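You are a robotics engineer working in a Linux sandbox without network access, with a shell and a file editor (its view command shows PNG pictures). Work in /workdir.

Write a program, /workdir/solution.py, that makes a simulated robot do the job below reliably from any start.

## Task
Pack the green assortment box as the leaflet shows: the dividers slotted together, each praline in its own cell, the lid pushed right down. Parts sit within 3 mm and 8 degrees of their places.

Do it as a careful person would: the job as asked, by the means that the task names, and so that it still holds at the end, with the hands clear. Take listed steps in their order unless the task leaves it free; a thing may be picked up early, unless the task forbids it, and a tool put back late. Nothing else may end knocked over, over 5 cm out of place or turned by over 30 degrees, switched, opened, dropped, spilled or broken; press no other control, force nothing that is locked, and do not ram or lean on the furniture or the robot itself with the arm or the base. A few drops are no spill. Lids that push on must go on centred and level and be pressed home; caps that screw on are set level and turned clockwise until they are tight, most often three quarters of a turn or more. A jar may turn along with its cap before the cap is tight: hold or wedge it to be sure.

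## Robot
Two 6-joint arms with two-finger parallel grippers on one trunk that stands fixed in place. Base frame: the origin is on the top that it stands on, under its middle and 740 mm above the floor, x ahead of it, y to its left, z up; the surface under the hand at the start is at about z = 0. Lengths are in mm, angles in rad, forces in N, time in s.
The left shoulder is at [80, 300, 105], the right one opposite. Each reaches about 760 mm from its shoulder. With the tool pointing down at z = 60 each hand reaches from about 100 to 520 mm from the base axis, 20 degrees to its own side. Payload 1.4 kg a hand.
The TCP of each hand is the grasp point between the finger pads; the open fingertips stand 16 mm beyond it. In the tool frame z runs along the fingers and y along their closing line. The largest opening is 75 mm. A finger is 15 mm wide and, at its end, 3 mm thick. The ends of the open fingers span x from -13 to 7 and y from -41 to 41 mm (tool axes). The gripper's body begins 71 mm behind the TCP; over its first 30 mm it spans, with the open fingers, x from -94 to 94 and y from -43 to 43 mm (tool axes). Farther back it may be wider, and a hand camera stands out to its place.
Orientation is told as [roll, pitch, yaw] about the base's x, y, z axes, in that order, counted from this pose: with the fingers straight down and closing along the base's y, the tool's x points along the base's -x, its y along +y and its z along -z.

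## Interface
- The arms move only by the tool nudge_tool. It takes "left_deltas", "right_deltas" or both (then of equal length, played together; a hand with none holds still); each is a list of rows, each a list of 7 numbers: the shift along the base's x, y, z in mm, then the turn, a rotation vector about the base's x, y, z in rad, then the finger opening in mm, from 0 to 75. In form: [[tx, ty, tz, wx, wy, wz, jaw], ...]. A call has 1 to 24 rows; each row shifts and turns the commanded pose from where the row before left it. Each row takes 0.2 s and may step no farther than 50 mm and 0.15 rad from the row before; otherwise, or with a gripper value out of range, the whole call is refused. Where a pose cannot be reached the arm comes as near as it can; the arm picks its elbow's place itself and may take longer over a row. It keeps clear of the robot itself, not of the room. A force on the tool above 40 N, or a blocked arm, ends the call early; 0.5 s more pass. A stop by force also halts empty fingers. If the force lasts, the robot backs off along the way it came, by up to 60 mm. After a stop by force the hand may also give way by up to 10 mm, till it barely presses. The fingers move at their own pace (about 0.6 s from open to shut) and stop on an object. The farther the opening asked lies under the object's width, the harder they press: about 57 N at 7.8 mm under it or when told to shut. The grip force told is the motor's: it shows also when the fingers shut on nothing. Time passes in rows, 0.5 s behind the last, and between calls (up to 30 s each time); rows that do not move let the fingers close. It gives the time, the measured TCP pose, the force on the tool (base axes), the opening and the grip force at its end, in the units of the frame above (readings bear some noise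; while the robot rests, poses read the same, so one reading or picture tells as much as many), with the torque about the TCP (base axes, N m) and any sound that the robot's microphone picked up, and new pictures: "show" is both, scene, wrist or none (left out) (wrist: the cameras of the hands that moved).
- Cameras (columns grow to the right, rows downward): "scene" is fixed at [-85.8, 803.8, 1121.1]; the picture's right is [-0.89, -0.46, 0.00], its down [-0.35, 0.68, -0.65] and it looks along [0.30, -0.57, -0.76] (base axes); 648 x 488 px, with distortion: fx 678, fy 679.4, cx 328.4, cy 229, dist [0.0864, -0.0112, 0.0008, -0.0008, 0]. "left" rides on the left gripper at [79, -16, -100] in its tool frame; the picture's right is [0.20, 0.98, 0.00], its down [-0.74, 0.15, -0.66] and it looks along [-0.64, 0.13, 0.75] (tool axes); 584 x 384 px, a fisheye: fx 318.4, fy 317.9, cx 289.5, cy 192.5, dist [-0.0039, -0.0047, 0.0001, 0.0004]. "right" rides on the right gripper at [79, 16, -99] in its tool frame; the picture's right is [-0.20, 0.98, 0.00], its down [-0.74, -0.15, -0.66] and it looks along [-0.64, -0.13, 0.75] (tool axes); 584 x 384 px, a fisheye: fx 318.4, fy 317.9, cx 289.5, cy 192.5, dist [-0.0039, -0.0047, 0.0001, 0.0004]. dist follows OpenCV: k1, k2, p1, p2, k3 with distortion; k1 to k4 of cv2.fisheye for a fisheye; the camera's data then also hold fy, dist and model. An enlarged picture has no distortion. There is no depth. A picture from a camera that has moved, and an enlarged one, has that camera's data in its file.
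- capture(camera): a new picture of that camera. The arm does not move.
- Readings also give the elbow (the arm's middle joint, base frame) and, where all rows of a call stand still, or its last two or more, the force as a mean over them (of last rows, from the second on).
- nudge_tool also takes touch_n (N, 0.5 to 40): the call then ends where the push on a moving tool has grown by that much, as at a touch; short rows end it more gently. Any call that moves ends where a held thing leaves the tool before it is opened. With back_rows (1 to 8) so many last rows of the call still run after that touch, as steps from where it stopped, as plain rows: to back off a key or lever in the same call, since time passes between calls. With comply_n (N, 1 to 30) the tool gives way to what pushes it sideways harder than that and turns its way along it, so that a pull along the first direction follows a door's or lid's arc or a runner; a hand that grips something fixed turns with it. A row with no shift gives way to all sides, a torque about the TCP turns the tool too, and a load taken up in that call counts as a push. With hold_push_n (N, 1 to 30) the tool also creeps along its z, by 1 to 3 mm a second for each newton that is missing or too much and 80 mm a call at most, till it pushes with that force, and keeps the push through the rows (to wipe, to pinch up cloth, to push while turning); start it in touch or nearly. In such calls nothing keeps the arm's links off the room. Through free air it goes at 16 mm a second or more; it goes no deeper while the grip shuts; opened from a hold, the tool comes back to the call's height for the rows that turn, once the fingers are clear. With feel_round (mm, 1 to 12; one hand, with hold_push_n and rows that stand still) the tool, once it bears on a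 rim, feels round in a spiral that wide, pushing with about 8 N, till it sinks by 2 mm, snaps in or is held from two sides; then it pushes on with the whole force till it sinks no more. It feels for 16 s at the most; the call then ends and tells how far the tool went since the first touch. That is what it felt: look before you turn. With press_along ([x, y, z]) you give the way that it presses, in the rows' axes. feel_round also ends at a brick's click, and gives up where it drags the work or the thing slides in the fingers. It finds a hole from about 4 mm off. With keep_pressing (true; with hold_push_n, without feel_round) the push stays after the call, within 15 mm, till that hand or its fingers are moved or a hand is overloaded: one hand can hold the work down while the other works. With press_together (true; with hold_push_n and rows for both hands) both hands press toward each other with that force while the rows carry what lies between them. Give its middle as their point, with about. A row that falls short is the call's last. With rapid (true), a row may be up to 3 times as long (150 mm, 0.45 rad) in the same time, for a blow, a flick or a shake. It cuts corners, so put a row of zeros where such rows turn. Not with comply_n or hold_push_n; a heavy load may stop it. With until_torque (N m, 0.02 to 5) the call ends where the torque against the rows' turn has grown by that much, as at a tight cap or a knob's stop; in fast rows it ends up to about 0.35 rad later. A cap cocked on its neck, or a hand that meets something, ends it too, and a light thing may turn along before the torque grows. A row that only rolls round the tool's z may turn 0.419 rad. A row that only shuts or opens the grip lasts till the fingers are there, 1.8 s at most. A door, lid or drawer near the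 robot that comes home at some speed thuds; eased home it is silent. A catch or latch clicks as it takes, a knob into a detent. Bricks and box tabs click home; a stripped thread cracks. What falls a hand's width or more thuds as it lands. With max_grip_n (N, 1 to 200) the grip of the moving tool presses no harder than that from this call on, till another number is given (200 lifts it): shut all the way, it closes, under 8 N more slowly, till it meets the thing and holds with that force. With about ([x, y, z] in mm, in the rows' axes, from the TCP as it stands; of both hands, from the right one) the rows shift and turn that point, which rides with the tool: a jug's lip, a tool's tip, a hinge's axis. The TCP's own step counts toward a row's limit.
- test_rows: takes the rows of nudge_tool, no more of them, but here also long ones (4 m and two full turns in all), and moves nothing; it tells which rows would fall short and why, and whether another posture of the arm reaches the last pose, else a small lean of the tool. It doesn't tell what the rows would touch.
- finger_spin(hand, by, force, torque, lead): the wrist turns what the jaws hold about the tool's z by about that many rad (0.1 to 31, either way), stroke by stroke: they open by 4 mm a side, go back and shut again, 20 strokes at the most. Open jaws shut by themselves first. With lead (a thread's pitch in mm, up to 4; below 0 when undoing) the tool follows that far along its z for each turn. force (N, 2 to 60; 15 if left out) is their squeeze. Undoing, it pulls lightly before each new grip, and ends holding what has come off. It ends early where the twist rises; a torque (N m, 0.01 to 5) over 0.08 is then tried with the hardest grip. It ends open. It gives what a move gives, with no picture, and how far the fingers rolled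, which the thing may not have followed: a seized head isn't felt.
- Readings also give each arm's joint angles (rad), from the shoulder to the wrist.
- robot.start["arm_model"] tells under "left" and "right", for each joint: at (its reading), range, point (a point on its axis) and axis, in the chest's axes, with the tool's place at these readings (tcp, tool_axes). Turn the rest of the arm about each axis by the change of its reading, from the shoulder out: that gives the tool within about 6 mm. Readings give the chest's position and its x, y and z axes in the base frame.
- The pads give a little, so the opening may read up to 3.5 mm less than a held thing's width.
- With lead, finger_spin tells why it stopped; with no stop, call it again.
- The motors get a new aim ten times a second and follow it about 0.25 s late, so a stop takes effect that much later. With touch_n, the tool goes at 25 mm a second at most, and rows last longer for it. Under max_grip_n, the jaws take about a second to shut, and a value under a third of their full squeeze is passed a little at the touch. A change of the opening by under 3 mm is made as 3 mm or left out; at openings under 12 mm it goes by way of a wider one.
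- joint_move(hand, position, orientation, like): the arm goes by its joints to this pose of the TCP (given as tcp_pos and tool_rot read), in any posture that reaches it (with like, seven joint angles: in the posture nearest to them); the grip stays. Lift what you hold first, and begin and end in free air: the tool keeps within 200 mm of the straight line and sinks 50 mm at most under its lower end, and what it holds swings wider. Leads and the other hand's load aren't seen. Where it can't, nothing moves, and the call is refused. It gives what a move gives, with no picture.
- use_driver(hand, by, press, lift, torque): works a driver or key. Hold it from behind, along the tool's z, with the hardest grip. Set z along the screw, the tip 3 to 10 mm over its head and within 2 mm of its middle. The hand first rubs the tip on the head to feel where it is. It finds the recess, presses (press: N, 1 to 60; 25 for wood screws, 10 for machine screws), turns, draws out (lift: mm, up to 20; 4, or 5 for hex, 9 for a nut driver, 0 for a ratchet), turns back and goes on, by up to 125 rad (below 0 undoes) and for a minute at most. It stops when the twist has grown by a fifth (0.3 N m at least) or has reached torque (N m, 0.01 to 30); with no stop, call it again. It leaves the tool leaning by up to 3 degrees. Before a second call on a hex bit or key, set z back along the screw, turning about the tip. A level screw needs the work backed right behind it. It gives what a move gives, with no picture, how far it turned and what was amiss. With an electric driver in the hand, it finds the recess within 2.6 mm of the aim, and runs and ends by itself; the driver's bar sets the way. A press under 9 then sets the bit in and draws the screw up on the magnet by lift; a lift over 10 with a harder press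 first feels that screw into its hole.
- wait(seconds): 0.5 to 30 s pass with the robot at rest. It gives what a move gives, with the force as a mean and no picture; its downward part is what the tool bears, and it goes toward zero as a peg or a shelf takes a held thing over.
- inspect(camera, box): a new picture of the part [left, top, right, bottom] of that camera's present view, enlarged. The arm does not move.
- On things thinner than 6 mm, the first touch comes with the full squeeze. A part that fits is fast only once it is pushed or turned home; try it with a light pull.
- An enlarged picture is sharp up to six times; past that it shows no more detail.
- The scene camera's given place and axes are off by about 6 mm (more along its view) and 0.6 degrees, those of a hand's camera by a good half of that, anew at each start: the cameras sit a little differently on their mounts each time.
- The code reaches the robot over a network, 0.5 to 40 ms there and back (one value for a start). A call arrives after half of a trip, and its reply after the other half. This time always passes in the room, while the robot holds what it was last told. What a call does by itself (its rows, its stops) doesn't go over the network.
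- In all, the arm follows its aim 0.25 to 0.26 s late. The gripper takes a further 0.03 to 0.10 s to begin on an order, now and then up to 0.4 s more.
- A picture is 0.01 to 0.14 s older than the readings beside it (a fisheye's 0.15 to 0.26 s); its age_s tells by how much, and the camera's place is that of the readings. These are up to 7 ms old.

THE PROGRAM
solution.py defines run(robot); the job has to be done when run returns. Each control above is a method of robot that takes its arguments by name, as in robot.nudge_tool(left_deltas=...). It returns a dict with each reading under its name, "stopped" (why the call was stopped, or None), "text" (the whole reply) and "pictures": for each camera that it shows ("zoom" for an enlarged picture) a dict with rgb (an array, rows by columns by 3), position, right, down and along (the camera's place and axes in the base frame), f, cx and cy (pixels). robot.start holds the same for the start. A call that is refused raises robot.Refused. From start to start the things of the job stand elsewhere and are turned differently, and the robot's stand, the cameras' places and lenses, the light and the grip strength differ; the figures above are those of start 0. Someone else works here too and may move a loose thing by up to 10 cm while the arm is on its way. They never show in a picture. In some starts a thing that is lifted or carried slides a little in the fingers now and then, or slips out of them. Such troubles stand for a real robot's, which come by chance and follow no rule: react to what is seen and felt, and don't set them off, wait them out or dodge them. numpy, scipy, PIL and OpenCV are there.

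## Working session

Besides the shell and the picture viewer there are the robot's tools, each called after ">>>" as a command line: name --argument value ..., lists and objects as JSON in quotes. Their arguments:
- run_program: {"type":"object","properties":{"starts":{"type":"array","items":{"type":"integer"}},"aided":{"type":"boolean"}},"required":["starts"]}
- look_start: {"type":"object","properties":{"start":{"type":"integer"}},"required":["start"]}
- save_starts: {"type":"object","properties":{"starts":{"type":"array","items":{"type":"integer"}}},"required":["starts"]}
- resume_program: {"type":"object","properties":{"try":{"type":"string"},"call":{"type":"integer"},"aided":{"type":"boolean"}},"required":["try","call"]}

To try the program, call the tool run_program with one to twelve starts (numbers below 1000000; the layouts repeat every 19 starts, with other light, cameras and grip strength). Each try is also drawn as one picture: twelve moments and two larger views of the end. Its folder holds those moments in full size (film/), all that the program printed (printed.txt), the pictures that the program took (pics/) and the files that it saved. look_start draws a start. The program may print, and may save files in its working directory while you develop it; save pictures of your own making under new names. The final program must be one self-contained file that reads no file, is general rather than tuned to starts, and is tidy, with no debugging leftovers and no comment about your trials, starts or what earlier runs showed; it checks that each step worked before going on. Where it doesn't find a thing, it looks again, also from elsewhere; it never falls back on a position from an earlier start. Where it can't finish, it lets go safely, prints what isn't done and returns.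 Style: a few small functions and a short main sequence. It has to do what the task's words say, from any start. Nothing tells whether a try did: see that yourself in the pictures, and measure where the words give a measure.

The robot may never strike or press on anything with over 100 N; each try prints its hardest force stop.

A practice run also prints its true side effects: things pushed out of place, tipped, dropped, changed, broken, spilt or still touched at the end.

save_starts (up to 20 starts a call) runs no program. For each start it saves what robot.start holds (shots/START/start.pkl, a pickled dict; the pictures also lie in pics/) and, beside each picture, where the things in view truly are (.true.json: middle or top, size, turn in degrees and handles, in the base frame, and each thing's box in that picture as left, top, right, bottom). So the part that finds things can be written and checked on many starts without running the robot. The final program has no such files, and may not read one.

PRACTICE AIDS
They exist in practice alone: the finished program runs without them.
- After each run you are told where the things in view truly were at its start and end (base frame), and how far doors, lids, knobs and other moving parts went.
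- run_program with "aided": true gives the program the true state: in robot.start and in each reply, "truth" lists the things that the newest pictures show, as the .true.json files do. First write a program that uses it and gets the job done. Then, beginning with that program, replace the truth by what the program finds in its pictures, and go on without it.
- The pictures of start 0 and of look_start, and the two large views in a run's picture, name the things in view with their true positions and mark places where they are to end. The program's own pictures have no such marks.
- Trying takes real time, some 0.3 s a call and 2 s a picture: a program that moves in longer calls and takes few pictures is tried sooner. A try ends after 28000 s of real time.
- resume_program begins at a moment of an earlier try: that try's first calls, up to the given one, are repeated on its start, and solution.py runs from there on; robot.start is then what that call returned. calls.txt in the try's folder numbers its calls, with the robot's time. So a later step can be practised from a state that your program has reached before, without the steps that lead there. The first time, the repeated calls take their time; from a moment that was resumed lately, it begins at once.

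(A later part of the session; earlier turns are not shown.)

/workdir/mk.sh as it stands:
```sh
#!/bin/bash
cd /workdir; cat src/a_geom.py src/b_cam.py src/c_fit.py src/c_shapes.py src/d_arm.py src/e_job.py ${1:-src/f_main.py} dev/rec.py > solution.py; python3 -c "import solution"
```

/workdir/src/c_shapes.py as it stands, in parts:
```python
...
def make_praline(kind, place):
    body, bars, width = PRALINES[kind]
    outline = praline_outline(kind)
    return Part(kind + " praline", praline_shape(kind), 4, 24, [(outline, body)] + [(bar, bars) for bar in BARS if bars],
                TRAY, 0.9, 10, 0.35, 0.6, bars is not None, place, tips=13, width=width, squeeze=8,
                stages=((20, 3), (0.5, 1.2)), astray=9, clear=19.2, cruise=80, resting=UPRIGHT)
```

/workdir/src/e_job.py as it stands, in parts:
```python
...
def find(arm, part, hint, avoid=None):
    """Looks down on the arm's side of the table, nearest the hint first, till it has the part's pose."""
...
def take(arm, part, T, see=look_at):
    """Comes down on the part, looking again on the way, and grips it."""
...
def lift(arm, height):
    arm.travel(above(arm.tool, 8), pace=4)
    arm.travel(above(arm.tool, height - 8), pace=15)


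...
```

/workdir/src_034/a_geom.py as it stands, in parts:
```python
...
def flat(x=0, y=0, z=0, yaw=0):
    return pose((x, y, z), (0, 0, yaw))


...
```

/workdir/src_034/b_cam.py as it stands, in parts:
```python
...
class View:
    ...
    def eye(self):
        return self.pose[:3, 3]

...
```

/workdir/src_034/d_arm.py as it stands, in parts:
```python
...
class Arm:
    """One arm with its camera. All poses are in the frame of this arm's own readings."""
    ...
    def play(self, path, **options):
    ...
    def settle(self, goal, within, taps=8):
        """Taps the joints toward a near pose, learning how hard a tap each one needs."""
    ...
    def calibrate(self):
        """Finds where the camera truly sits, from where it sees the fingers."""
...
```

```bash
cd /workdir && cat > dev/g6.py <<'EOF'
import pickle,sys,glob
import numpy as np
for d in sorted(glob.glob('/workdir/runs/028*')):
    print(d, [l[:60] for l in open(d+'/full.txt') if l.startswith('one:')])
    L=[x for x in pickle.load(open(d+'/log.pkl','rb')) if 'time' in x[2]]
    last=None;cnt=0
    for i,(n,a,r) in enumerate(L):
        if n=='nudge_tool' and not np.any(np.array(a['right_deltas'])[:,:6]) and 5<a['right_deltas'][-1][6]<22.5 and L[i-1][2]['right_finger_gap']>26:
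            key=(tuple(round(x[6],1) for x in a['right_deltas']),a.get('max_grip_n'))
            if key!=last: print('\n  ',key,end=' '); last=key; cnt=0
            cnt+=1
            if cnt<26: print('%.1f>%.1f/%.0f:%.1f'%(L[i-1][2]['right_finger_gap'],r['right_finger_gap'],r['right_grasp_force'],r['time']-L[i-1][2]['time']),end=' ')
    print()
EOF
python3 dev/g6.py
```

```text
/workdir/runs/028_start10 ['one: plain5 raspberry 50 20.6/16 20.9/11\n', 'one: cap4 white 50 25.7/4 24.0/6\n', 'one: cap2 dark 50 22.6/4 20.4/5\n', 'one: cap4near orange 50 24.5/4 23.5/5\n', 'one: plain4.2 violet 50 20.6/11 20.6/10\n']

   ((18.8, 18.8, 18.8, 18.8, 18.8, 18.8), None) 35.0>20.6/16:1.9 34.8>20.9/11:1.9 34.8>20.9/11:1.9 34.8>20.9/11:1.9 34.8>20.6/14:1.9 34.8>20.9/11:1.7 34.8>20.6/14:2.0 34.8>20.9/12:1.9 34.8>20.6/14:1.9 34.8>20.9/11:1.9 34.8>20.9/10:1.9 34.8>20.6/14:1.9 34.8>20.9/11:1.9 34.8>20.9/11:1.9 34.8>20.6/14:1.9 34.8>20.9/12:1.9 34.8>20.6/15:2.0 34.8>20.9/11:1.9 34.8>20.9/10:1.9 34.8>20.6/14:1.9 34.8>20.9/12:1.9 34.8>20.9/11:2.0 34.8>20.6/14:1.9 34.8>20.9/11:1.9 34.8>20.9/11:1.9 
   ((18.8, 18.8), None) 33.6>20.6/11:1.2 33.6>20.6/11:1.1 33.6>20.6/10:1.1 33.6>20.6/10:1.1 33.6>20.6/10:0.9 33.6>20.6/11:1.2 33.6>20.6/10:1.1 33.6>20.6/10:1.1 33.6>20.6/10:1.1 33.6>20.6/10:0.9 33.6>20.6/11:1.1 33.6>20.6/11:1.1 33.6>20.6/11:1.1 33.6>20.6/10:1.2 33.6>20.6/11:1.1 33.6>20.6/11:1.1 33.6>20.6/11:1.1 33.6>20.6/10:1.1 33.6>20.6/10:1.1 33.6>20.6/10:1.1 33.6>20.6/10:1.1 33.6>20.6/11:1.1 33.6>20.6/10:1.1 33.6>20.6/10:1.2 33.6>20.6/10:1.1 
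/workdir/runs/028_start12 ['one: plain5 raspberry 1 18.4/0S 18.4/0S\n', 'one: cap4 white 50 25.9/3 23.9/4\n', 'one: cap2 dark 50 22.7/4 20.9/6\n', 'one: cap4near orange 49 24.1/6 21.8/6(12)\n', 'one: plain4.2 violet 3 20.2/12 18.4/0S\n']

   ((18.8, 18.8, 18.8, 18.8, 18.8, 18.8), None) 34.9>18.4/0:1.5 
   ((18.8, 18.8), None) 33.7>20.2/13:1.1 34.0>20.2/12:1.3 34.0>18.4/0:1.4 
/workdir/runs/028_start14 ['one: plain5 raspberry 50 20.5/12 20.7/10\n', 'one: cap4 white 50 25.3/4 23.5/7\n', 'one: cap2 dark 50 23.0/3 20.0/5\n', 'one: cap4near orange 2 23.9/5 20.9/5(16)\n', 'one: plain4.2 violet 50 20.7/10 20.7/10\n']

   ((18.8, 18.8, 18.8, 18.8, 18.8, 18.8), None) 35.0>20.5/13:1.9 34.5>20.7/11:1.9 34.5>20.7/11:2.0 34.5>20.7/10:1.9 34.5>20.7/11:1.9 34.5>20.7/11:2.0 34.5>20.7/10:1.9 34.5>20.7/10:1.9 34.5>20.7/10:1.9 34.5>20.7/10:1.9 34.5>20.7/11:2.1 34.5>20.7/11:1.9 34.5>20.7/10:2.0 34.5>20.7/10:1.9 34.5>20.7/11:1.9 34.5>20.7/11:2.0 34.5>20.7/10:1.9 34.5>20.7/10:1.7 34.5>20.7/10:2.0 34.5>20.7/10:1.9 34.5>20.7/10:1.9 34.5>20.7/11:1.9 34.5>20.7/10:1.9 34.5>20.7/11:1.9 34.5>20.7/10:1.9 
   ((18.8, 18.8), None) 33.8>20.7/9:1.2 33.8>20.7/10:1.1 33.8>20.7/10:1.1 33.8>20.7/10:1.1 33.8>20.7/11:1.1 33.8>20.7/10:1.1 33.8>20.7/10:1.1 33.8>20.7/11:1.2 33.8>20.7/11:1.3 33.8>20.7/10:1.1 33.8>20.7/10:1.2 33.8>20.7/11:1.1 33.8>20.7/10:1.1 33.8>20.7/10:1.2 33.8>20.7/10:1.1 33.8>20.7/11:0.9 33.8>20.7/11:1.2 33.8>20.7/10:1.2 33.8>20.7/10:1.1 33.8>20.7/10:1.1 33.8>20.7/10:1.1 33.6>20.7/11:1.1 33.6>20.7/11:1.1 33.6>20.7/10:1.2 33.8>20.7/11:1.1 
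```

```bash
cd /workdir && cat > dev/g7.py <<'EOF'
import pickle,sys,re,glob,collections
import numpy as np
W=dict(dark=24,white=26.9,raspberry=23.8,pistachio=25.7,orange=26,violet=23)
D=collections.defaultdict(list)
for d in sorted(sum([glob.glob('/workdir/runs/%s*'%p) for p in sys.argv[1:]],[])):
    L=pickle.load(open(d+'/log.pkl','rb'))
    for l in open(d+'/full.txt'):
        m=re.match(r'\[(\d+)\] gripped (\w+) praline',l)
        if m:
            i=int(m[1]); w=W[m[2]]
            o=L[i][2]; p=[x[2] for x in L[:i] if 'right_finger_gap' in x[2]][-1]
            D[m[2]].append((p['right_finger_gap']-w,o['right_grasp_force'],o['right_finger_gap']-w,o['time']-p['time']))
for k,v in D.items():
    print(k)
    last=None
    for pre,F,g,dt in sorted(v):
        if round(pre,1)!=last: print('\n' if last is not None else '',' pre %.1f:'%pre,end=''); last=round(pre,1)
        print(' %.0f/%.1f%s'%(F,-g,'' if 1.45<dt<1.65 else '[%.1f]'%dt),end='')
    print()
EOF
python3 dev/g7.py 032 033 034
```

```text
raspberry
  pre 9.1: 6/1.6 7/2.2 8/2.2 8/1.8 8/1.8 8/1.8 8/1.9
  pre 9.2: 5/1.7 6/1.9 6/1.6[1.4] 6/1.7 6/1.7 6/1.7 6/1.7 7/2.2 8/2.3 8/2.0 8/2.0 8/2.2 8/2.2 8/2.0 8/2.0 8/2.0 8/2.0 9/2.0 9/2.0
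  pre 9.7: 7/2.0
  pre 9.8: 7/2.0
  pre 9.9: 6/2.0 7/2.0 19/4.7[2.1]
  pre 10.0: 6/1.8
white
  pre 9.5: 10/2.5[1.7]
  pre 9.6: 7/1.7
  pre 9.7: 6/2.1 6/2.1 6/1.9 7/2.7[1.9] 7/2.1[2.3] 7/1.8 8/2.1[2.0]
  pre 9.8: 5/2.1 7/2.0 7/1.9 10/2.8[1.3]
  pre 10.0: 5/1.8 6/1.8 10/2.4[1.3]
  pre 10.1: 5/1.8 6/1.9 6/1.8 6/1.9 6/1.8 6/1.8 6/1.9 9/2.6[1.3] 9/2.5[1.4] 10/2.5[1.3] 10/2.4[1.4] 10/2.6[1.8]
  pre 10.2: 6/1.9 9/2.8[1.3] 9/2.4[1.7] 10/2.5[1.3]
dark
  pre 9.2: 7/2.2 8/2.0
  pre 9.3: 7/2.1
  pre 9.4: 8/2.2 9/1.9
  pre 9.5: 5/1.6 7/2.0
  pre 9.7: 7/2.1 7/2.6[2.1] 8/1.9 10/2.5[1.7]
  pre 9.8: 6/1.9 6/1.9 7/2.0 8/1.9
  pre 9.9: 6/1.9 7/1.8 10/2.6[1.3] 11/2.2[1.3]
  pre 10.0: 6/1.9 6/1.7 6/2.0 6/1.8 7/1.9 7/1.7 7/4.8[1.7] 7/1.9 9/4.7[2.4]
  pre 10.1: 6/2.0 6/1.7 7/1.8 7/1.9 9/2.6[1.8]
pistachio
  pre 9.0: 6/1.8[1.3]
  pre 9.1: 10/2.0
  pre 9.2: 9/2.0 9/2.0 9/2.0 10/2.0
  pre 9.3: 5/1.8[1.3] 5/1.8[1.3] 5/1.7[1.3] 6/1.7 9/2.1 9/2.1 9/2.1 10/2.1 10/2.0 10/1.9 10/1.9 10/1.9 10/1.9 10/2.0 10/1.9 20/2.3[1.3]
  pre 9.4: 9/2.0
  pre 9.8: 7/1.9[2.1]
  pre 9.9: 6/1.8 7/1.9[1.7] 7/1.8 10/2.1[2.1]
  pre 10.0: 6/1.9 6/1.9 7/2.0 7/1.9
  pre 10.1: 6/1.9
  pre 10.2: 6/1.7
orange
  pre 9.5: 6/2.0
  pre 9.6: 5/2.1 6/2.1 6/1.8 7/1.8
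  pre 9.7: 6/2.0 6/2.2 7/1.9
  pre 9.8: 6/1.9 8/2.3 9/2.8[1.7]
  pre 9.9: 5/1.9 6/1.8 8/2.9[1.4]
  pre 10.0: 5/2.0 5/2.0 5/1.9 6/2.0 6/2.0 6/2.1 6/1.9 6/2.0 6/1.9 6/1.8 6/1.8 7/1.9 8/2.6 8/2.9
  pre 10.1: 6/1.8 6/1.8 8/3.0[1.3]
violet
  pre 9.5: 7/1.9 7/1.9 7/1.9 8/2.0 10/2.2[1.3] 21/5.0[2.0]
  pre 9.6: 4/1.4[1.3] 8/1.9 8/2.0
  pre 9.7: 8/1.9
  pre 9.8: 7/1.9 7/2.0 8/1.9 10/2.6[1.4]
  pre 9.9: 6/2.1 6/2.0 6/1.6 7/2.0 20/2.5[1.4]
  pre 10.0: 6/1.8 6/1.9 6/1.7 6/1.9 6/1.9 6/1.9 6/1.8 6/1.9 7/1.9 7/1.9 7/1.8
  pre 10.1: 9/2.8[1.7]
```

```bash
cd /workdir && cat > dev/m_grip2.py <<'EOF'


def run(robot):
    arm = Arm(robot, "right"); arm.calibrate()
    rng = np.random.default_rng(int(abs(robot.start['right_tcp_pos'][2]) * 10))
    for k, kind in enumerate(("raspberry", "white", "dark", "orange", "violet")):
        part = make_praline(kind, np.eye(4)); w = part.width
        T = find(arm, part, np.array([280, -255.]))
        real = arm.fingers
        class Stop(Exception): pass
        def stop(*a): raise Stop
        arm.fingers = stop
        try: take(arm, part, T)
        except Stop: pass
        except Setback: arm.fingers = real; lift(arm, 30); continue
        arm.fingers = real
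        out = []; base = arm.tool
        for i, up in enumerate(np.concatenate([rng.permutation([1, 2, 3, 4, 5]) for _ in range(5)])):
            if i:
                arm.settle(base @ flat(0, rng.uniform(-.8, .8), 0, rng.uniform(-.03, .03)), 0.5, 1)
            rest = arm.q + arm.slack
            arm.jaw = float(round(w) + up); arm.play([rest], max_grip_n=200)
            t, g0, d0 = arm.reply['time'], arm.gap, arm.jaw
            arm.jaw = 0; arm.play([rest], max_grip_n=8)
            g, f = arm.gap, arm.reply['right_grasp_force']; t = arm.reply['time'] - t
            print('cyc', kind, i, up, '%.1f %.1f %.1f %.1f' % (g0 - w, g - w, f, t))
            arm.jaw = w + 11; arm.play([rest], max_grip_n=200)
            if g - w < -3.6: break
        lift(arm, 30)
EOF
./mk.sh dev/m_grip2.py
cat > dev/g8.py <<'EOF'
import sys,glob,collections
D=collections.defaultdict(list)
for d in sorted(sum([glob.glob('/workdir/runs/%s*'%p) for p in sys.argv[1:]],[])):
    for l in open(d+'/full.txt'):
        if l.startswith('cyc'):
            _,k,i,up,g0,g,f,t=l.split()
            D[up,k].append('%s%s>%.1f/%.0f:%s'%('*'*(i=='0'),g0,-float(g),float(f),t))
for k in sorted(D): print(k[0],k[1][:4],' '.join(D[k]))
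EOF
```

```text
(no output)
```

>>> run_program --starts '[12,66]' --aided true

```text
start 12: the program ran to its end; ended at 514 s after 470 calls; force stops 0; side effects: none; picture: runs/038_start12/film.png
truly, at the start (base frame, mm): assortment box middle [304.0, 2.0, 11.0], turned -47.0 degrees; long divider middle [297.0, 266.0, 14.0], turned -100.0 degrees; short divider middle [219.0, 280.0, 14.0], turned -100.0 degrees; short divider middle [258.0, 273.0, 14.0], turned -100.0 degrees; dark praline middle [339.0, -245.0, 16.0], turned -62.0 degrees; white praline middle [273.0, -185.0, 16.0], turned -130.0 degrees; raspberry praline middle [339.0, -305.0, 16.0], turned -45.0 degrees; pistachio praline middle [273.0, -305.0, 16.0], turned -96.0 degrees; orange praline middle [339.0, -185.0, 16.0], turned -79.0 degrees; violet praline middle [273.0, -245.0, 16.0], turned -113.0 degrees; assortment box lid middle [403.0, 298.0, 34.0], turned -161.0 degrees; divider rack middle [292.0, 267.0, 5.0], turned -100.0 degrees; praline tray middle [306.0, -245.0, 4.0], turned -90.0 degrees; leaflet middle [568.0, -22.0, 133.0], turned -90.0 degrees
truly, at the end (base frame, mm): assortment box middle [304.0, 2.0, 11.0], turned -47.0 degrees; long divider middle [297.0, 266.0, 14.0], turned -100.0 degrees; short divider middle [219.0, 280.0, 14.0], turned -100.0 degrees; short divider middle [258.0, 273.0, 14.0], turned -100.0 degrees; dark praline middle [339.0, -244.0, 16.0], turned -60.0 degrees; white praline middle [272.0, -184.0, 16.0], turned -127.0 degrees; raspberry praline middle [340.0, -305.0, 16.0], turned -44.0 degrees; pistachio praline middle [273.0, -305.0, 16.0], turned -96.0 degrees; orange praline middle [340.0, -185.0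, 16.0], turned -79.0 degrees; violet praline middle [273.0, -245.0, 16.0], turned -113.0 degrees; assortment box lid middle [403.0, 298.0, 34.0], turned -161.0 degrees; praline tray middle [306.0, -245.0, 4.0], turned -90.0 degrees; divider rack middle [292.0, 267.0, 5.0], turned -100.0 degrees; leaflet middle [568.0, -22.0, 133.0], turned -90.0 degrees

start 66: the program ran to its end; ended at 192 s after 159 calls; force stops 0; side effects: wj dark broken; wj white broken; wj raspberry broken; wj orange broken; wj violet broken; picture: runs/038_start66/film.png
truly, at the start (base frame, mm): assortment box middle [280.0, -123.0, 11.0], turned 119.0 degrees; long divider middle [284.0, 166.0, 14.0], turned -94.0 degrees; short divider middle [204.0, 172.0, 14.0], turned -94.0 degrees; short divider middle [244.0, 169.0, 14.0], turned -94.0 degrees; dark praline middle [339.0, -345.0, 16.0], turned -62.0 degrees; white praline middle [273.0, -285.0, 16.0], turned -130.0 degrees; raspberry praline middle [339.0, -405.0, 16.0], turned -45.0 degrees; pistachio praline middle [273.0, -405.0, 16.0], turned -96.0 degrees; orange praline middle [339.0, -285.0, 16.0], turned -79.0 degrees; violet praline middle [273.0, -345.0, 16.0], turned -113.0 degrees; assortment box lid middle [383.0, 229.0, 32.0], turned -78.0 degrees; leaflet middle [514.0, -181.0, 133.0], turned -90.0 degrees; praline tray middle [306.0, -345.0, 4.0], turned -90.0 degrees; divider rack middle [279.0, 166.0, 5.0], turned -94.0 degrees
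truly, at the end (base frame, mm): assortment box middle [280.0, -123.0, 11.0], turned 119.0 degrees; long divider middle [284.0, 166.0, 14.0], turned -94.0 degrees; short divider middle [204.0, 172.0, 14.0], turned -94.0 degrees; short divider middle [244.0, 169.0, 14.0], turned -94.0 degrees; dark praline middle [341.0, -344.0, 16.0], turned -61.0 degrees; white praline middle [273.0, -285.0, 16.0], turned -130.0 degrees; raspberry praline middle [340.0, -405.0, 16.0], turned -45.0 degrees; pistachio praline middle [273.0, -405.0, 16.0], turned -96.0 degrees; orange praline middle [339.0, -285.0, 16.0], turned -79.0 degrees; violet praline middle [262.0, -373.0, 16.0], turned -113.0 degrees; assortment box lid middle [383.0, 229.0, 32.0], turned -78.0 degrees; praline tray middle [306.0, -345.0, 4.0], turned -90.0 degrees; divider rack middle [279.0, 166.0, 5.0], turned -94.0 degrees; leaflet middle [514.0, -181.0, 133.0], turned -90.0 degrees
```

```bash
cd /workdir && python3 dev/g8.py 038
```

```text
1 dark *0.7>1.9/8:0.9 1.0>1.9/6:1.0 1.4>2.9/11:1.1 0.8>2.9/8:1.5 1.0>3.3/11:1.5 0.8>3.2/9:0.9
1 oran 0.8>2.1/6:0.9 0.6>2.1/8:0.9
1 rasp 1.6>2.7/9:1.1 1.4>2.6/8:0.9 1.6>2.7/10:1.1 1.2>2.7/7:1.7 1.6>3.1/9:1.1 1.3>5.6/14:1.9
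1 viol 1.5>2.8/8:1.6
1 whit 1.0>2.2/10:0.9 1.0>1.9/6:0.9 1.2>1.9/5:0.9 0.8>1.9/7:0.9 0.6>2.1/7:1.0
2 dark 2.5>1.9/8:0.9 1.7>2.0/7:1.4 1.7>2.6/7:1.9 2.1>2.9/9:1.1 1.7>2.9/8:0.9 2.1>3.2/9:1.2
2 oran 2.1>2.4/10:1.2 1.9>2.4/7:1.7 *1.7>2.9/9:1.1
2 rasp 1.8>2.4/7:1.6 2.5>2.6/8:1.1 2.1>2.6/9:1.2 2.1>2.6/5:1.1 2.1>2.9/8:1.1 *2.3>2.7/9:1.1
2 viol *2.0>2.5/6:1.6 1.8>5.2/15:1.6
2 whit 2.3>2.2/10:1.2 2.3>2.2/10:1.2 2.1>2.2/8:1.7 2.1>2.2/8:1.7 2.1>2.4/10:0.9 1.8>5.8/19:1.6
3 dark 3.4>1.7/6:1.1 2.8>2.2/8:1.2 2.6>2.8/9:1.3 3.2>3.1/10:1.1 3.0>2.9/8:1.8
3 oran *3.0>2.2/7:1.2 3.5>2.2/6:1.1
3 rasp 3.0>2.6/7:1.1 3.4>2.4/6:1.1 3.4>2.4/6:1.1 3.6>2.7/10:1.3 2.8>2.7/7:1.2 2.9>2.7/8:1.1
3 viol 2.6>2.5/8:1.2
3 whit 2.6>2.2/7:1.1 3.2>2.1/7:1.4 2.8>1.9/7:1.1 2.6>2.2/8:1.1 3.0>2.1/8:1.1 *3.1>2.1/7:1.1
4 dark 4.1>1.7/6:1.2 3.7>2.0/7:1.1 3.5>2.4/6:1.2 4.3>2.8/8:1.8 4.1>3.1/8:1.1 3.7>5.2/17:1.7
4 oran 3.5>2.1/7:1.1 4.2>4.0/18:1.6 4.0>5.2/20:1.7
4 rasp 4.3>2.9/11:1.2 4.6>2.7/10:1.4 4.5>2.7/10:1.1 4.3>2.9/11:1.2 4.3>3.3/10:1.3 4.3>3.0/10:1.1
4 viol 4.2>3.4/7:1.8 4.4>2.5/9:1.1
4 whit 3.9>1.9/6:1.1 3.7>1.9/6:1.1 3.5>1.9/6:1.1 3.9>1.9/7:1.2 3.9>2.4/10:0.9
5 dark 5.2>2.2/10:1.3 5.2>2.2/9:1.3 5.2>2.8/9:1.4 5.0>2.9/9:1.3 5.0>2.9/9:1.3 *4.7>2.9/6:1.7
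5 oran 5.0>2.4/10:1.4 4.8>2.8/10:1.5
5 rasp *5.2>2.2/10:1.3 5.5>2.6/8:1.4 5.2>2.4/7:1.4 5.2>2.7/8:1.3 4.8>2.7/7:1.1
5 viol 4.7>3.6/8:1.4 *5.1>2.5/11:1.1
5 whit *5.0>2.1/7:1.1 4.8>1.9/7:1.6 5.1>2.4/10:1.3 5.1>2.4/10:1.4 5.5>2.2/8:1.4 4.8>2.1/8:1.1
```

```bash
cd /workdir && grep -h ^cyc runs/038_start66/full.txt | cut -d' ' -f2- | tr '\n' '|'; echo; python3 - <<'EOF'
import pickle,glob,re
import numpy as np
# per start: network delay, typical durations
for d in sorted(glob.glob('runs/034*'))+['runs/038_start12','runs/038_start66']:
    L=pickle.load(open(d+'/log.pkl','rb'))
    out=[]
    prev=None
    for n,a,r in L:
        if 'time' not in r: continue
        if a.get('max_grip_n') in (20,25,12):
            s='left' if 'left_deltas' in a else 'right'
            out.append('c%d:%.1f/%.0f:%.1f'%(a['max_grip_n'],r[s+'_finger_gap'],r[s+'_grasp_force'],r['time']-prev['time']))
        prev=r
    print(d[5:],' '.join(out))
EOF
```

```text
raspberry 0 2 2.3 -2.7 9.3 1.1|raspberry 1 4 4.3 -3.0 9.9 1.1|raspberry 2 3 2.9 -2.7 7.5 1.1|raspberry 3 1 1.3 -5.6 13.8 1.9|white 0 3 3.1 -2.1 7.2 1.1|white 1 5 4.8 -2.1 8.0 1.1|white 2 2 1.8 -5.8 18.8 1.6|dark 0 5 4.7 -2.9 6.5 1.7|dark 1 2 2.1 -3.2 8.7 1.2|dark 2 1 0.8 -3.2 9.2 0.9|dark 3 4 3.7 -5.2 16.9 1.7|orange 0 2 1.7 -2.9 9.0 1.1|orange 1 4 4.0 -5.2 19.6 1.7|violet 0 5 5.1 -2.5 10.9 1.1|violet 1 4 4.4 -2.5 9.1 1.1|violet 2 2 1.8 -5.2 15.0 1.6|
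034_start47 c12:2.7/14:1.6 c12:2.7/15:1.8 c20:0.8/52:1.0 c20:1.1/54:1.0 c20:1.5/20:1.6 c25:16.2/21:1.3
034_start57 c12:2.6/14:1.8 c20:1.0/52:1.1 c20:1.4/24:1.1 c20:1.4/23:2.0 c25:16.3/21:1.3
034_start59 c12:2.6/14:1.7 c20:1.1/51:0.9 c20:1.4/24:1.7 c20:1.4/25:1.7 c25:16.3/22:1.3
034_start61 c12:2.5/18:1.1 c20:1.2/52:1.1 c20:1.2/34:1.2 c20:1.6/23:1.8 c25:16.4/26:1.3
034_start62 c12:2.5/14:1.7 c20:1.2/19:1.6 c20:1.5/20:1.8 c20:1.2/20:1.6 c12:2.5/14:1.6 c12:2.5/15:1.9 c12:2.5/15:1.7 c25:16.2/22:1.4
034_start63 c12:1.9/58:1.1 c20:1.4/20:1.9 c20:1.1/52:1.0 c20:1.4/20:1.7 c25:16.3/22:1.3
034_start64 c12:2.6/14:1.7 c20:1.1/60:1.0 c20:1.1/60:1.0 c20:1.4/20:1.7 c12:2.6/16:1.8 c25:16.3/22:1.3
034_start65 c12:2.7/14:1.5 c20:1.0/50:0.9 c20:1.6/24:1.6 c20:1.0/52:0.9 c25:16.2/21:1.3
034_start66 c12:2.6/14:1.6 c12:2.6/15:1.8 c20:1.0/54:0.9 c20:1.7/20:1.7 c20:1.7/20:2.1 c25:16.2/22:1.3
034_start67 c20:1.6/22:1.6 c20:1.6/17:1.2 c20:1.6/22:1.7 c25:16.3/22:1.1
034_start68 c20:1.6/23:1.6 c20:1.6/24:1.7 c20:1.3/33:1.1 c25:16.4/21:1.3
034_start69 c12:2.3/24:1.1 c20:1.5/23:1.7 c20:1.1/50:1.0 c20:1.5/24:1.7 c25:16.4/22:1.4
038_start12 
038_start66 
```

```bash
cd /workdir && cat > dev/m_grip2.py <<'EOF'


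METHODS = [(2.9, 8, None), (0.5, 8, None), (9.6, 200, 2.5), (1.5, 200, 2.5), (3.2, 5, None)]
def run(robot):
    arm = Arm(robot, "right"); arm.calibrate()
    import os
    rng = np.random.default_rng(int.from_bytes(os.urandom(4), 'big'))
    order = rng.permutation(len(METHODS))
    for k, kind in enumerate(("raspberry", "white", "dark", "orange", "violet")):
        part = make_praline(kind, np.eye(4)); w = part.width
        T = find(arm, part, np.array([280, -255.]))
        real = arm.fingers
        class Stop(Exception): pass
        def stop(*a): raise Stop
        arm.fingers = stop
        try: take(arm, part, T)
        except Stop: pass
        except Setback: arm.fingers = real; lift(arm, 30); continue
        arm.fingers = real
        out = []; base = arm.tool; pre, cap, d = METHODS[order[k % len(METHODS)]]
        for i in range(20):
            if i:
                arm.settle(base @ flat(0, rng.uniform(-.8, .8), 0, rng.uniform(-.03, .03)), 0.5, 1)
            rest = arm.q + arm.slack
            arm.jaw = w + pre; arm.play([rest], max_grip_n=200)
            t, g0, f0 = arm.reply['time'], arm.gap, arm.reply['right_grasp_force']
            arm.jaw = 0 if d is None else w - d; arm.play([rest], max_grip_n=cap)
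            g, f = arm.gap, arm.reply['right_grasp_force']; t = arm.reply['time'] - t
            out.append('%.1f%s>%.1f/%.0f:%.1f' % (g0 - w, '!%.0f' % f0 * (f0 > 0.6), w - g, f, t))
            arm.jaw = w + 9.6; arm.play([rest], max_grip_n=200)
            if g - w < -3.6 or f < 0.5: out.append('BROKEN'); break
        print('cyc', pre, cap, d, kind[:4], ' '.join(out))
        lift(arm, 30)
EOF
./mk.sh dev/m_grip2.py
```

```text
(no output)
```

>>> run_program --starts '[66,62,47]' --aided true

```text
start 66: the program ran to its end; ended at 318 s after 294 calls; force stops 0; side effects: wj dark broken; wj white broken; picture: runs/039_start66/film.png
truly, at the start (base frame, mm): assortment box middle [280.0, -123.0, 11.0], turned 119.0 degrees; long divider middle [284.0, 166.0, 14.0], turned -94.0 degrees; short divider middle [204.0, 172.0, 14.0], turned -94.0 degrees; short divider middle [244.0, 169.0, 14.0], turned -94.0 degrees; dark praline middle [339.0, -345.0, 16.0], turned -62.0 degrees; white praline middle [273.0, -285.0, 16.0], turned -130.0 degrees; raspberry praline middle [339.0, -405.0, 16.0], turned -45.0 degrees; pistachio praline middle [273.0, -405.0, 16.0], turned -96.0 degrees; orange praline middle [339.0, -285.0, 16.0], turned -79.0 degrees; violet praline middle [273.0, -345.0, 16.0], turned -113.0 degrees; assortment box lid middle [383.0, 229.0, 32.0], turned -78.0 degrees; leaflet middle [514.0, -181.0, 133.0], turned -90.0 degrees; praline tray middle [306.0, -345.0, 4.0], turned -90.0 degrees; divider rack middle [279.0, 166.0, 5.0], turned -94.0 degrees
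truly, at the end (base frame, mm): assortment box middle [280.0, -123.0, 11.0], turned 119.0 degrees; long divider middle [284.0, 166.0, 14.0], turned -94.0 degrees; short divider middle [204.0, 172.0, 14.0], turned -94.0 degrees; short divider middle [244.0, 169.0, 14.0], turned -94.0 degrees; dark praline middle [340.0, -344.0, 16.0], turned -61.0 degrees; white praline middle [300.0, -299.0, 16.0], turned -131.0 degrees; raspberry praline middle [341.0, -404.0, 16.0], turned -46.0 degrees; pistachio praline middle [273.0, -405.0, 16.0], turned -96.0 degrees; orange praline middle [340.0, -285.0, 16.0], turned -79.0 degrees; violet praline middle [272.0, -344.0, 16.0], turned -112.0 degrees; assortment box lid middle [383.0, 229.0, 32.0], turned -78.0 degrees; praline tray middle [306.0, -345.0, 4.0], turned -90.0 degrees; divider rack middle [279.0, 166.0, 5.0], turned -94.0 degrees; leaflet middle [514.0, -181.0, 133.0], turned -90.0 degrees

start 62: the program ran to its end; ended at 456 s after 448 calls; force stops 0; side effects: wj orange broken; picture: runs/039_start62/film.png
truly, at the start (base frame, mm): assortment box middle [296.0, 121.0, 11.0], turned -51.0 degrees; long divider middle [290.0, 355.0, 14.0], turned -99.0 degrees; short divider middle [211.0, 368.0, 14.0], turned -99.0 degrees; short divider middle [250.0, 362.0, 14.0], turned -99.0 degrees; dark praline middle [339.0, -145.0, 16.0], turned -62.0 degrees; white praline middle [273.0, -85.0, 16.0], turned -130.0 degrees; raspberry praline middle [339.0, -205.0, 16.0], turned -45.0 degrees; pistachio praline middle [273.0, -205.0, 16.0], turned -96.0 degrees; orange praline middle [339.0, -85.0, 16.0], turned -79.0 degrees; violet praline middle [273.0, -145.0, 16.0], turned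 -113.0 degrees; assortment box lid middle [396.0, 395.0, 33.0], turned -3.0 degrees; divider rack middle [285.0, 356.0, 5.0], turned -99.0 degrees; praline tray middle [306.0, -145.0, 4.0], turned -90.0 degrees; leaflet middle [531.0, 11.0, 133.0], turned -96.0 degrees
truly, at the end (base frame, mm): assortment box middle [296.0, 121.0, 11.0], turned -51.0 degrees; long divider middle [290.0, 355.0, 14.0], turned -99.0 degrees; short divider middle [211.0, 368.0, 14.0], turned -99.0 degrees; short divider middle [250.0, 362.0, 14.0], turned -99.0 degrees; dark praline middle [339.0, -143.0, 16.0], turned -60.0 degrees; white praline middle [273.0, -85.0, 16.0], turned -127.0 degrees; raspberry praline middle [340.0, -204.0, 16.0], turned -44.0 degrees; pistachio praline middle [273.0, -205.0, 16.0], turned -96.0 degrees; orange praline middle [340.0, -83.0, 16.0], turned -83.0 degrees; violet praline middle [272.0, -144.0, 16.0], turned -113.0 degrees; assortment box lid middle [396.0, 395.0, 33.0], turned -3.0 degrees; praline tray middle [306.0, -145.0, 4.0], turned -90.0 degrees; divider rack middle [285.0, 356.0, 5.0], turned -99.0 degrees; leaflet middle [531.0, 11.0, 133.0], turned -96.0 degrees

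start 47: the program ran to its end; ended at 465 s after 450 calls; force stops 0; side effects: wj dark broken; picture: runs/039_start47/film.png
truly, at the start (base frame, mm): assortment box middle [280.0, -123.0, 11.0], turned 119.0 degrees; long divider middle [284.0, 166.0, 14.0], turned -94.0 degrees; short divider middle [204.0, 172.0, 14.0], turned -94.0 degrees; short divider middle [244.0, 169.0, 14.0], turned -94.0 degrees; dark praline middle [339.0, -345.0, 16.0], turned -62.0 degrees; white praline middle [273.0, -285.0, 16.0], turned -130.0 degrees; raspberry praline middle [339.0, -405.0, 16.0], turned -45.0 degrees; pistachio praline middle [273.0, -405.0, 16.0], turned -96.0 degrees; orange praline middle [339.0, -285.0, 16.0], turned -79.0 degrees; violet praline middle [273.0, -345.0, 16.0], turned -113.0 degrees; assortment box lid middle [383.0, 229.0, 32.0], turned -78.0 degrees; leaflet middle [512.0, -180.0, 133.0], turned -90.0 degrees; praline tray middle [306.0, -345.0, 4.0], turned -90.0 degrees; divider rack middle [279.0, 166.0, 5.0], turned -94.0 degrees
truly, at the end (base frame, mm): assortment box middle [280.0, -123.0, 11.0], turned 119.0 degrees; long divider middle [284.0, 166.0, 14.0], turned -94.0 degrees; short divider middle [204.0, 172.0, 14.0], turned -94.0 degrees; short divider middle [244.0, 169.0, 14.0], turned -94.0 degrees; dark praline middle [339.0, -344.0, 16.0], turned -61.0 degrees; white praline middle [272.0, -282.0, 16.0], turned -134.0 degrees; raspberry praline middle [340.0, -404.0, 16.0], turned -43.0 degrees; pistachio praline middle [273.0, -405.0, 16.0], turned -96.0 degrees; orange praline middle [343.0, -284.0, 16.0], turned -79.0 degrees; violet praline middle [273.0, -345.0, 16.0], turned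 -113.0 degrees; assortment box lid middle [383.0, 229.0, 32.0], turned -78.0 degrees; praline tray middle [306.0, -345.0, 4.0], turned -90.0 degrees; divider rack middle [279.0, 166.0, 5.0], turned -94.0 degrees; leaflet middle [512.0, -180.0, 133.0], turned -90.0 degrees
```

```bash
cd /workdir && grep ^cyc runs/039_*/full.txt | sed 's/runs.039_start\([0-9]*\).full.txt:cyc \([^ ]* [^ ]* [^ ]*\)/\2 s\1/' | sort
```

```text
0.5 8 None s47 dark 1.1>1.9/6:0.9 0.1>2.3/10:0.9 0.6>5.0/4:1.7 BROKEN
0.5 8 None s62 viol 0.8>2.0/8:0.9 1.0>2.0/7:0.9 0.0>2.5/8:1.0 0.5>2.5/7:0.9 0.5>2.2/7:1.1 0.8>2.2/6:0.7 0.8>2.2/6:1.0 0.8>2.2/6:0.9 0.8>2.2/6:0.9 0.8>2.2/7:1.0 0.8>2.2/6:0.9 0.8>2.2/6:0.9 0.8>2.2/6:0.9 0.8>2.2/6:0.7 0.8>2.2/6:0.9 0.8>2.2/6:1.0 0.8>2.2/6:0.9 0.8>3.0/9:0.7 0.0>4.0/6:1.5 BROKEN
0.5 8 None s66 whit 0.2>3.5/10:1.2 0.5>5.8/18:1.5 BROKEN
1.5 200 2.5 s47 whit 1.1>1.8/6:0.7 1.1>2.0/5:0.7 1.0>1.8/6:1.2 1.1>1.8/6:1.3 1.1>1.8/6:0.7 1.1>1.8/6:0.7 1.1>1.8/6:1.2 1.1>1.8/6:1.3 1.1>1.8/6:0.7 1.1>1.8/6:1.2 1.1>1.8/6:0.7 1.1>1.8/6:1.2 1.1>1.8/6:1.3 1.1>1.8/5:0.7 1.1>1.8/6:0.7 1.1>1.8/7:1.2 1.1>1.8/7:0.8 1.1>1.8/5:1.3 1.1>1.8/6:0.7 1.1>1.8/6:0.7
1.5 200 2.5 s62 oran 1.5>1.8/4:1.0 1.2>2.0/5:1.2 1.0>2.0/6:1.2 2.0>2.0/5:0.8 2.0>2.2/0:1.8 BROKEN
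1.5 200 2.5 s66 viol 1.8>1.6/4:0.7 1.4>1.6/6:1.2 1.4>1.9/5:1.3 1.1>1.9/6:0.7 1.1>1.9/5:1.2 1.1>1.9/6:1.3 1.1>1.9/6:0.7 1.1>1.9/6:1.2 1.1>1.9/6:1.2 1.1>1.9/6:1.2 1.1>1.9/6:1.3 1.1>1.9/5:1.3 1.1>1.9/6:1.2 1.1>1.9/6:0.7 1.1>1.9/6:1.2 1.1>1.9/6:1.3 1.1>1.9/6:0.7 1.1>1.9/6:1.3 1.1>1.9/6:1.2 1.1>1.9/6:1.2
2.9 8 None s47 viol 3.0>2.1/8:1.1 2.8>2.3/8:1.1 2.8>2.1/7:0.9 2.9>2.0/6:1.1 3.0>1.9/6:1.1 3.0>2.1/9:1.2 2.8>2.3/8:1.1 2.8>2.3/9:1.1 2.8>2.3/9:1.1 2.8>2.3/9:1.1 2.8>2.3/9:1.1 2.8>2.3/9:1.1 2.8>2.1/7:0.9 2.9>2.3/8:1.1 2.8>2.1/8:0.9 2.9>2.1/8:1.1 2.8>2.3/8:1.2 2.8>2.1/7:0.9 2.9>2.0/7:0.9 3.0>2.1/8:1.1
2.9 8 None s62 whit 3.1>2.1/6:1.1 2.9>2.4/8:1.1 2.6>2.4/8:1.1 2.6>2.4/8:1.1 2.6>2.4/8:1.1 2.6>1.9/6:1.2 3.1>2.4/7:1.1 2.9>2.1/6:1.1 2.9>2.4/8:1.2 2.6>2.1/6:0.9 2.9>2.4/7:1.1 2.6>2.4/8:1.1 2.6>2.4/8:1.1 2.6>2.4/8:1.1 2.6>2.4/7:1.1 2.6>2.4/8:1.1 2.6>2.1/6:0.9 2.9>2.4/7:1.1 2.6>2.4/8:1.1 2.6>2.1/6:1.0
2.9 8 None s66 rasp 3.3>1.7/6:1.1 3.3>2.0/8:1.1 2.9>2.4/8:1.1 2.9>2.0/7:0.9 2.9>2.4/8:1.1 2.9>2.4/8:1.1 2.6>2.4/8:1.1 2.6>2.4/8:1.1 2.6>2.4/8:1.1 2.6>2.4/8:1.1 2.6>2.7/8:1.2 2.3>2.4/6:0.9 2.6>2.4/8:1.1 2.6>2.7/9:1.1 2.3>2.4/6:0.9 2.6>2.4/6:0.9 2.6>2.4/8:1.1 2.6>2.7/8:1.1 2.3>2.7/9:1.2 2.3>2.7/9:1.1
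3.2 5 None s47 rasp 3.2>2.1/8:1.1 2.9>2.2/8:1.2 2.8>2.2/9:1.2 3.6>1.5/4:0.9 3.5>2.2/7:1.1 2.8>2.2/8:1.3 2.7>2.4/8:0.9 3.6>1.7/3:1.1 3.4>2.2/7:1.1 2.8>2.4/8:1.2 3.6>2.2/6:1.2 2.8>2.4/8:1.1 3.6>2.2/6:1.1 2.8>2.1/6:1.1 2.9>2.4/8:1.1 3.6>2.2/6:1.1 2.8>2.0/6:1.1 2.9>2.2/8:1.4 3.6>2.2/6:1.2 2.8>2.2/9:1.1
3.2 5 None s62 dark 3.8>1.5/5:1.1 3.5>1.8/5:0.9 3.2>2.2/8:1.1 2.8>2.2/9:1.2 2.8>2.2/9:1.1 2.8>2.0/7:1.1 3.0>2.2/9:1.2 2.8>2.2/9:1.1 2.8>2.2/10:1.1 3.8>2.0/7:1.2 3.0>2.0/6:1.1 3.0>2.2/9:1.1 2.8>2.2/9:1.2 3.8>1.5/4:1.1 3.5>2.0/8:1.1 3.0>2.2/9:1.1 2.8>2.0/7:1.1 3.0>2.2/9:1.1 2.8>2.2/9:1.1 2.8>2.0/6:1.1
3.2 5 None s66 oran 3.0>2.2/8:1.3 2.7>3.6/9:1.1 BROKEN
9.6 200 2.5 s47 oran 9.6>1.6/4:0.7 9.3>1.8/4:0.9 9.1>1.9/5:0.9 10.1>1.9/6:1.0 10.1>1.9/6:1.0 10.1>2.1/6:0.9 10.0>2.1/6:0.9 10.0>2.1/6:0.9 10.0>2.1/6:0.7 10.0>2.1/6:0.9 10.0>2.1/6:0.9 10.0>2.1/5:1.0 10.0>2.1/6:1.0 10.0>1.9/6:1.0 10.1>2.1/6:0.9 10.0>2.1/6:0.9 10.0>2.1/6:0.9 10.0>2.1/6:0.9 10.0>2.1/6:0.9 10.0>2.1/6:0.9
9.6 200 2.5 s62 rasp 9.2>1.8/6:0.7 9.2>1.8/7:1.0 9.2>1.8/6:0.7 9.2>1.8/6:0.9 9.2>1.8/6:0.9 9.2>1.8/6:0.7 9.2>1.8/6:1.0 9.2>1.8/6:0.9 9.2>1.8/6:0.9 9.2>1.8/6:0.9 9.2>1.8/6:0.9 9.2>1.8/6:0.9 9.2>1.8/6:0.9 9.2>1.8/6:1.0 9.2>1.8/6:0.9 9.2>1.8/6:0.7 9.2>1.8/6:1.0 9.2>1.8/6:1.1 9.2>1.8/6:0.9 9.2>1.8/6:0.9
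9.6 200 2.5 s66 dark 10.0>2.2/0:1.7 BROKEN
```

```bash
cd /workdir && sed -i 's/^METHODS = .*/METHODS = [(2.9, 8, None)]/; s/for i in range(20)/for i in range(14)/' dev/m_grip2.py && sed -i 's/arm.jaw = w + pre; arm.play/arm.jaw = w + pre + rng.uniform(-.4, .4); arm.play/' dev/m_grip2.py && ./mk.sh dev/m_grip2.py
cat > dev/g9.py <<'EOF'
import sys,glob,collections,re
import numpy as np
R=[]
for d in sorted(sum([glob.glob('/workdir/runs/%s*'%p) for p in sys.argv[1:]],[])):
    for l in open(d+'/full.txt'):
        if l.startswith('cyc'):
            p=l.split(); last=None
            for i,c in enumerate(p[5:]):
                m=re.match(r'([-\d.]+)(!\d+)?>([-\d.]+)/(\d+):([\d.]+)',c)
                if m:
                    pre,g,f,t=float(m[1]),float(m[3]),float(m[4]),float(m[5]); dent=g-0.2*f-0.7
                    R.append((pre,g,f,t,dent-(last if last is not None else 0),i))
                    if R[-1][4]>0.55 or t>1.45 or f>10.5: print(d[-7:],p[1:5],i,c,'prev',p[4+i] if i else '', 'BROKEN' if p[6+i:7+i]==['BROKEN'] else '')
                    last=max(dent,last or 0)
R=np.array(R); print(len(R))
for pre in np.unique((R[:,0]*5).round()/5):
    m=abs(R[:,0]-pre)<=0.1001; print('%.1f n %d F'%(pre,m.sum()),np.percentile(R[m,2],[0,50,100]),'t',dict(collections.Counter(R[m,3].tolist())))
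m=R[:,5]==0; print('first',' '.join('%.1f>%.1f/%.0f:%.1f'%tuple(r[:4]) for r in sorted(R[m].tolist())))
EOF
```

```text
(no output)
```

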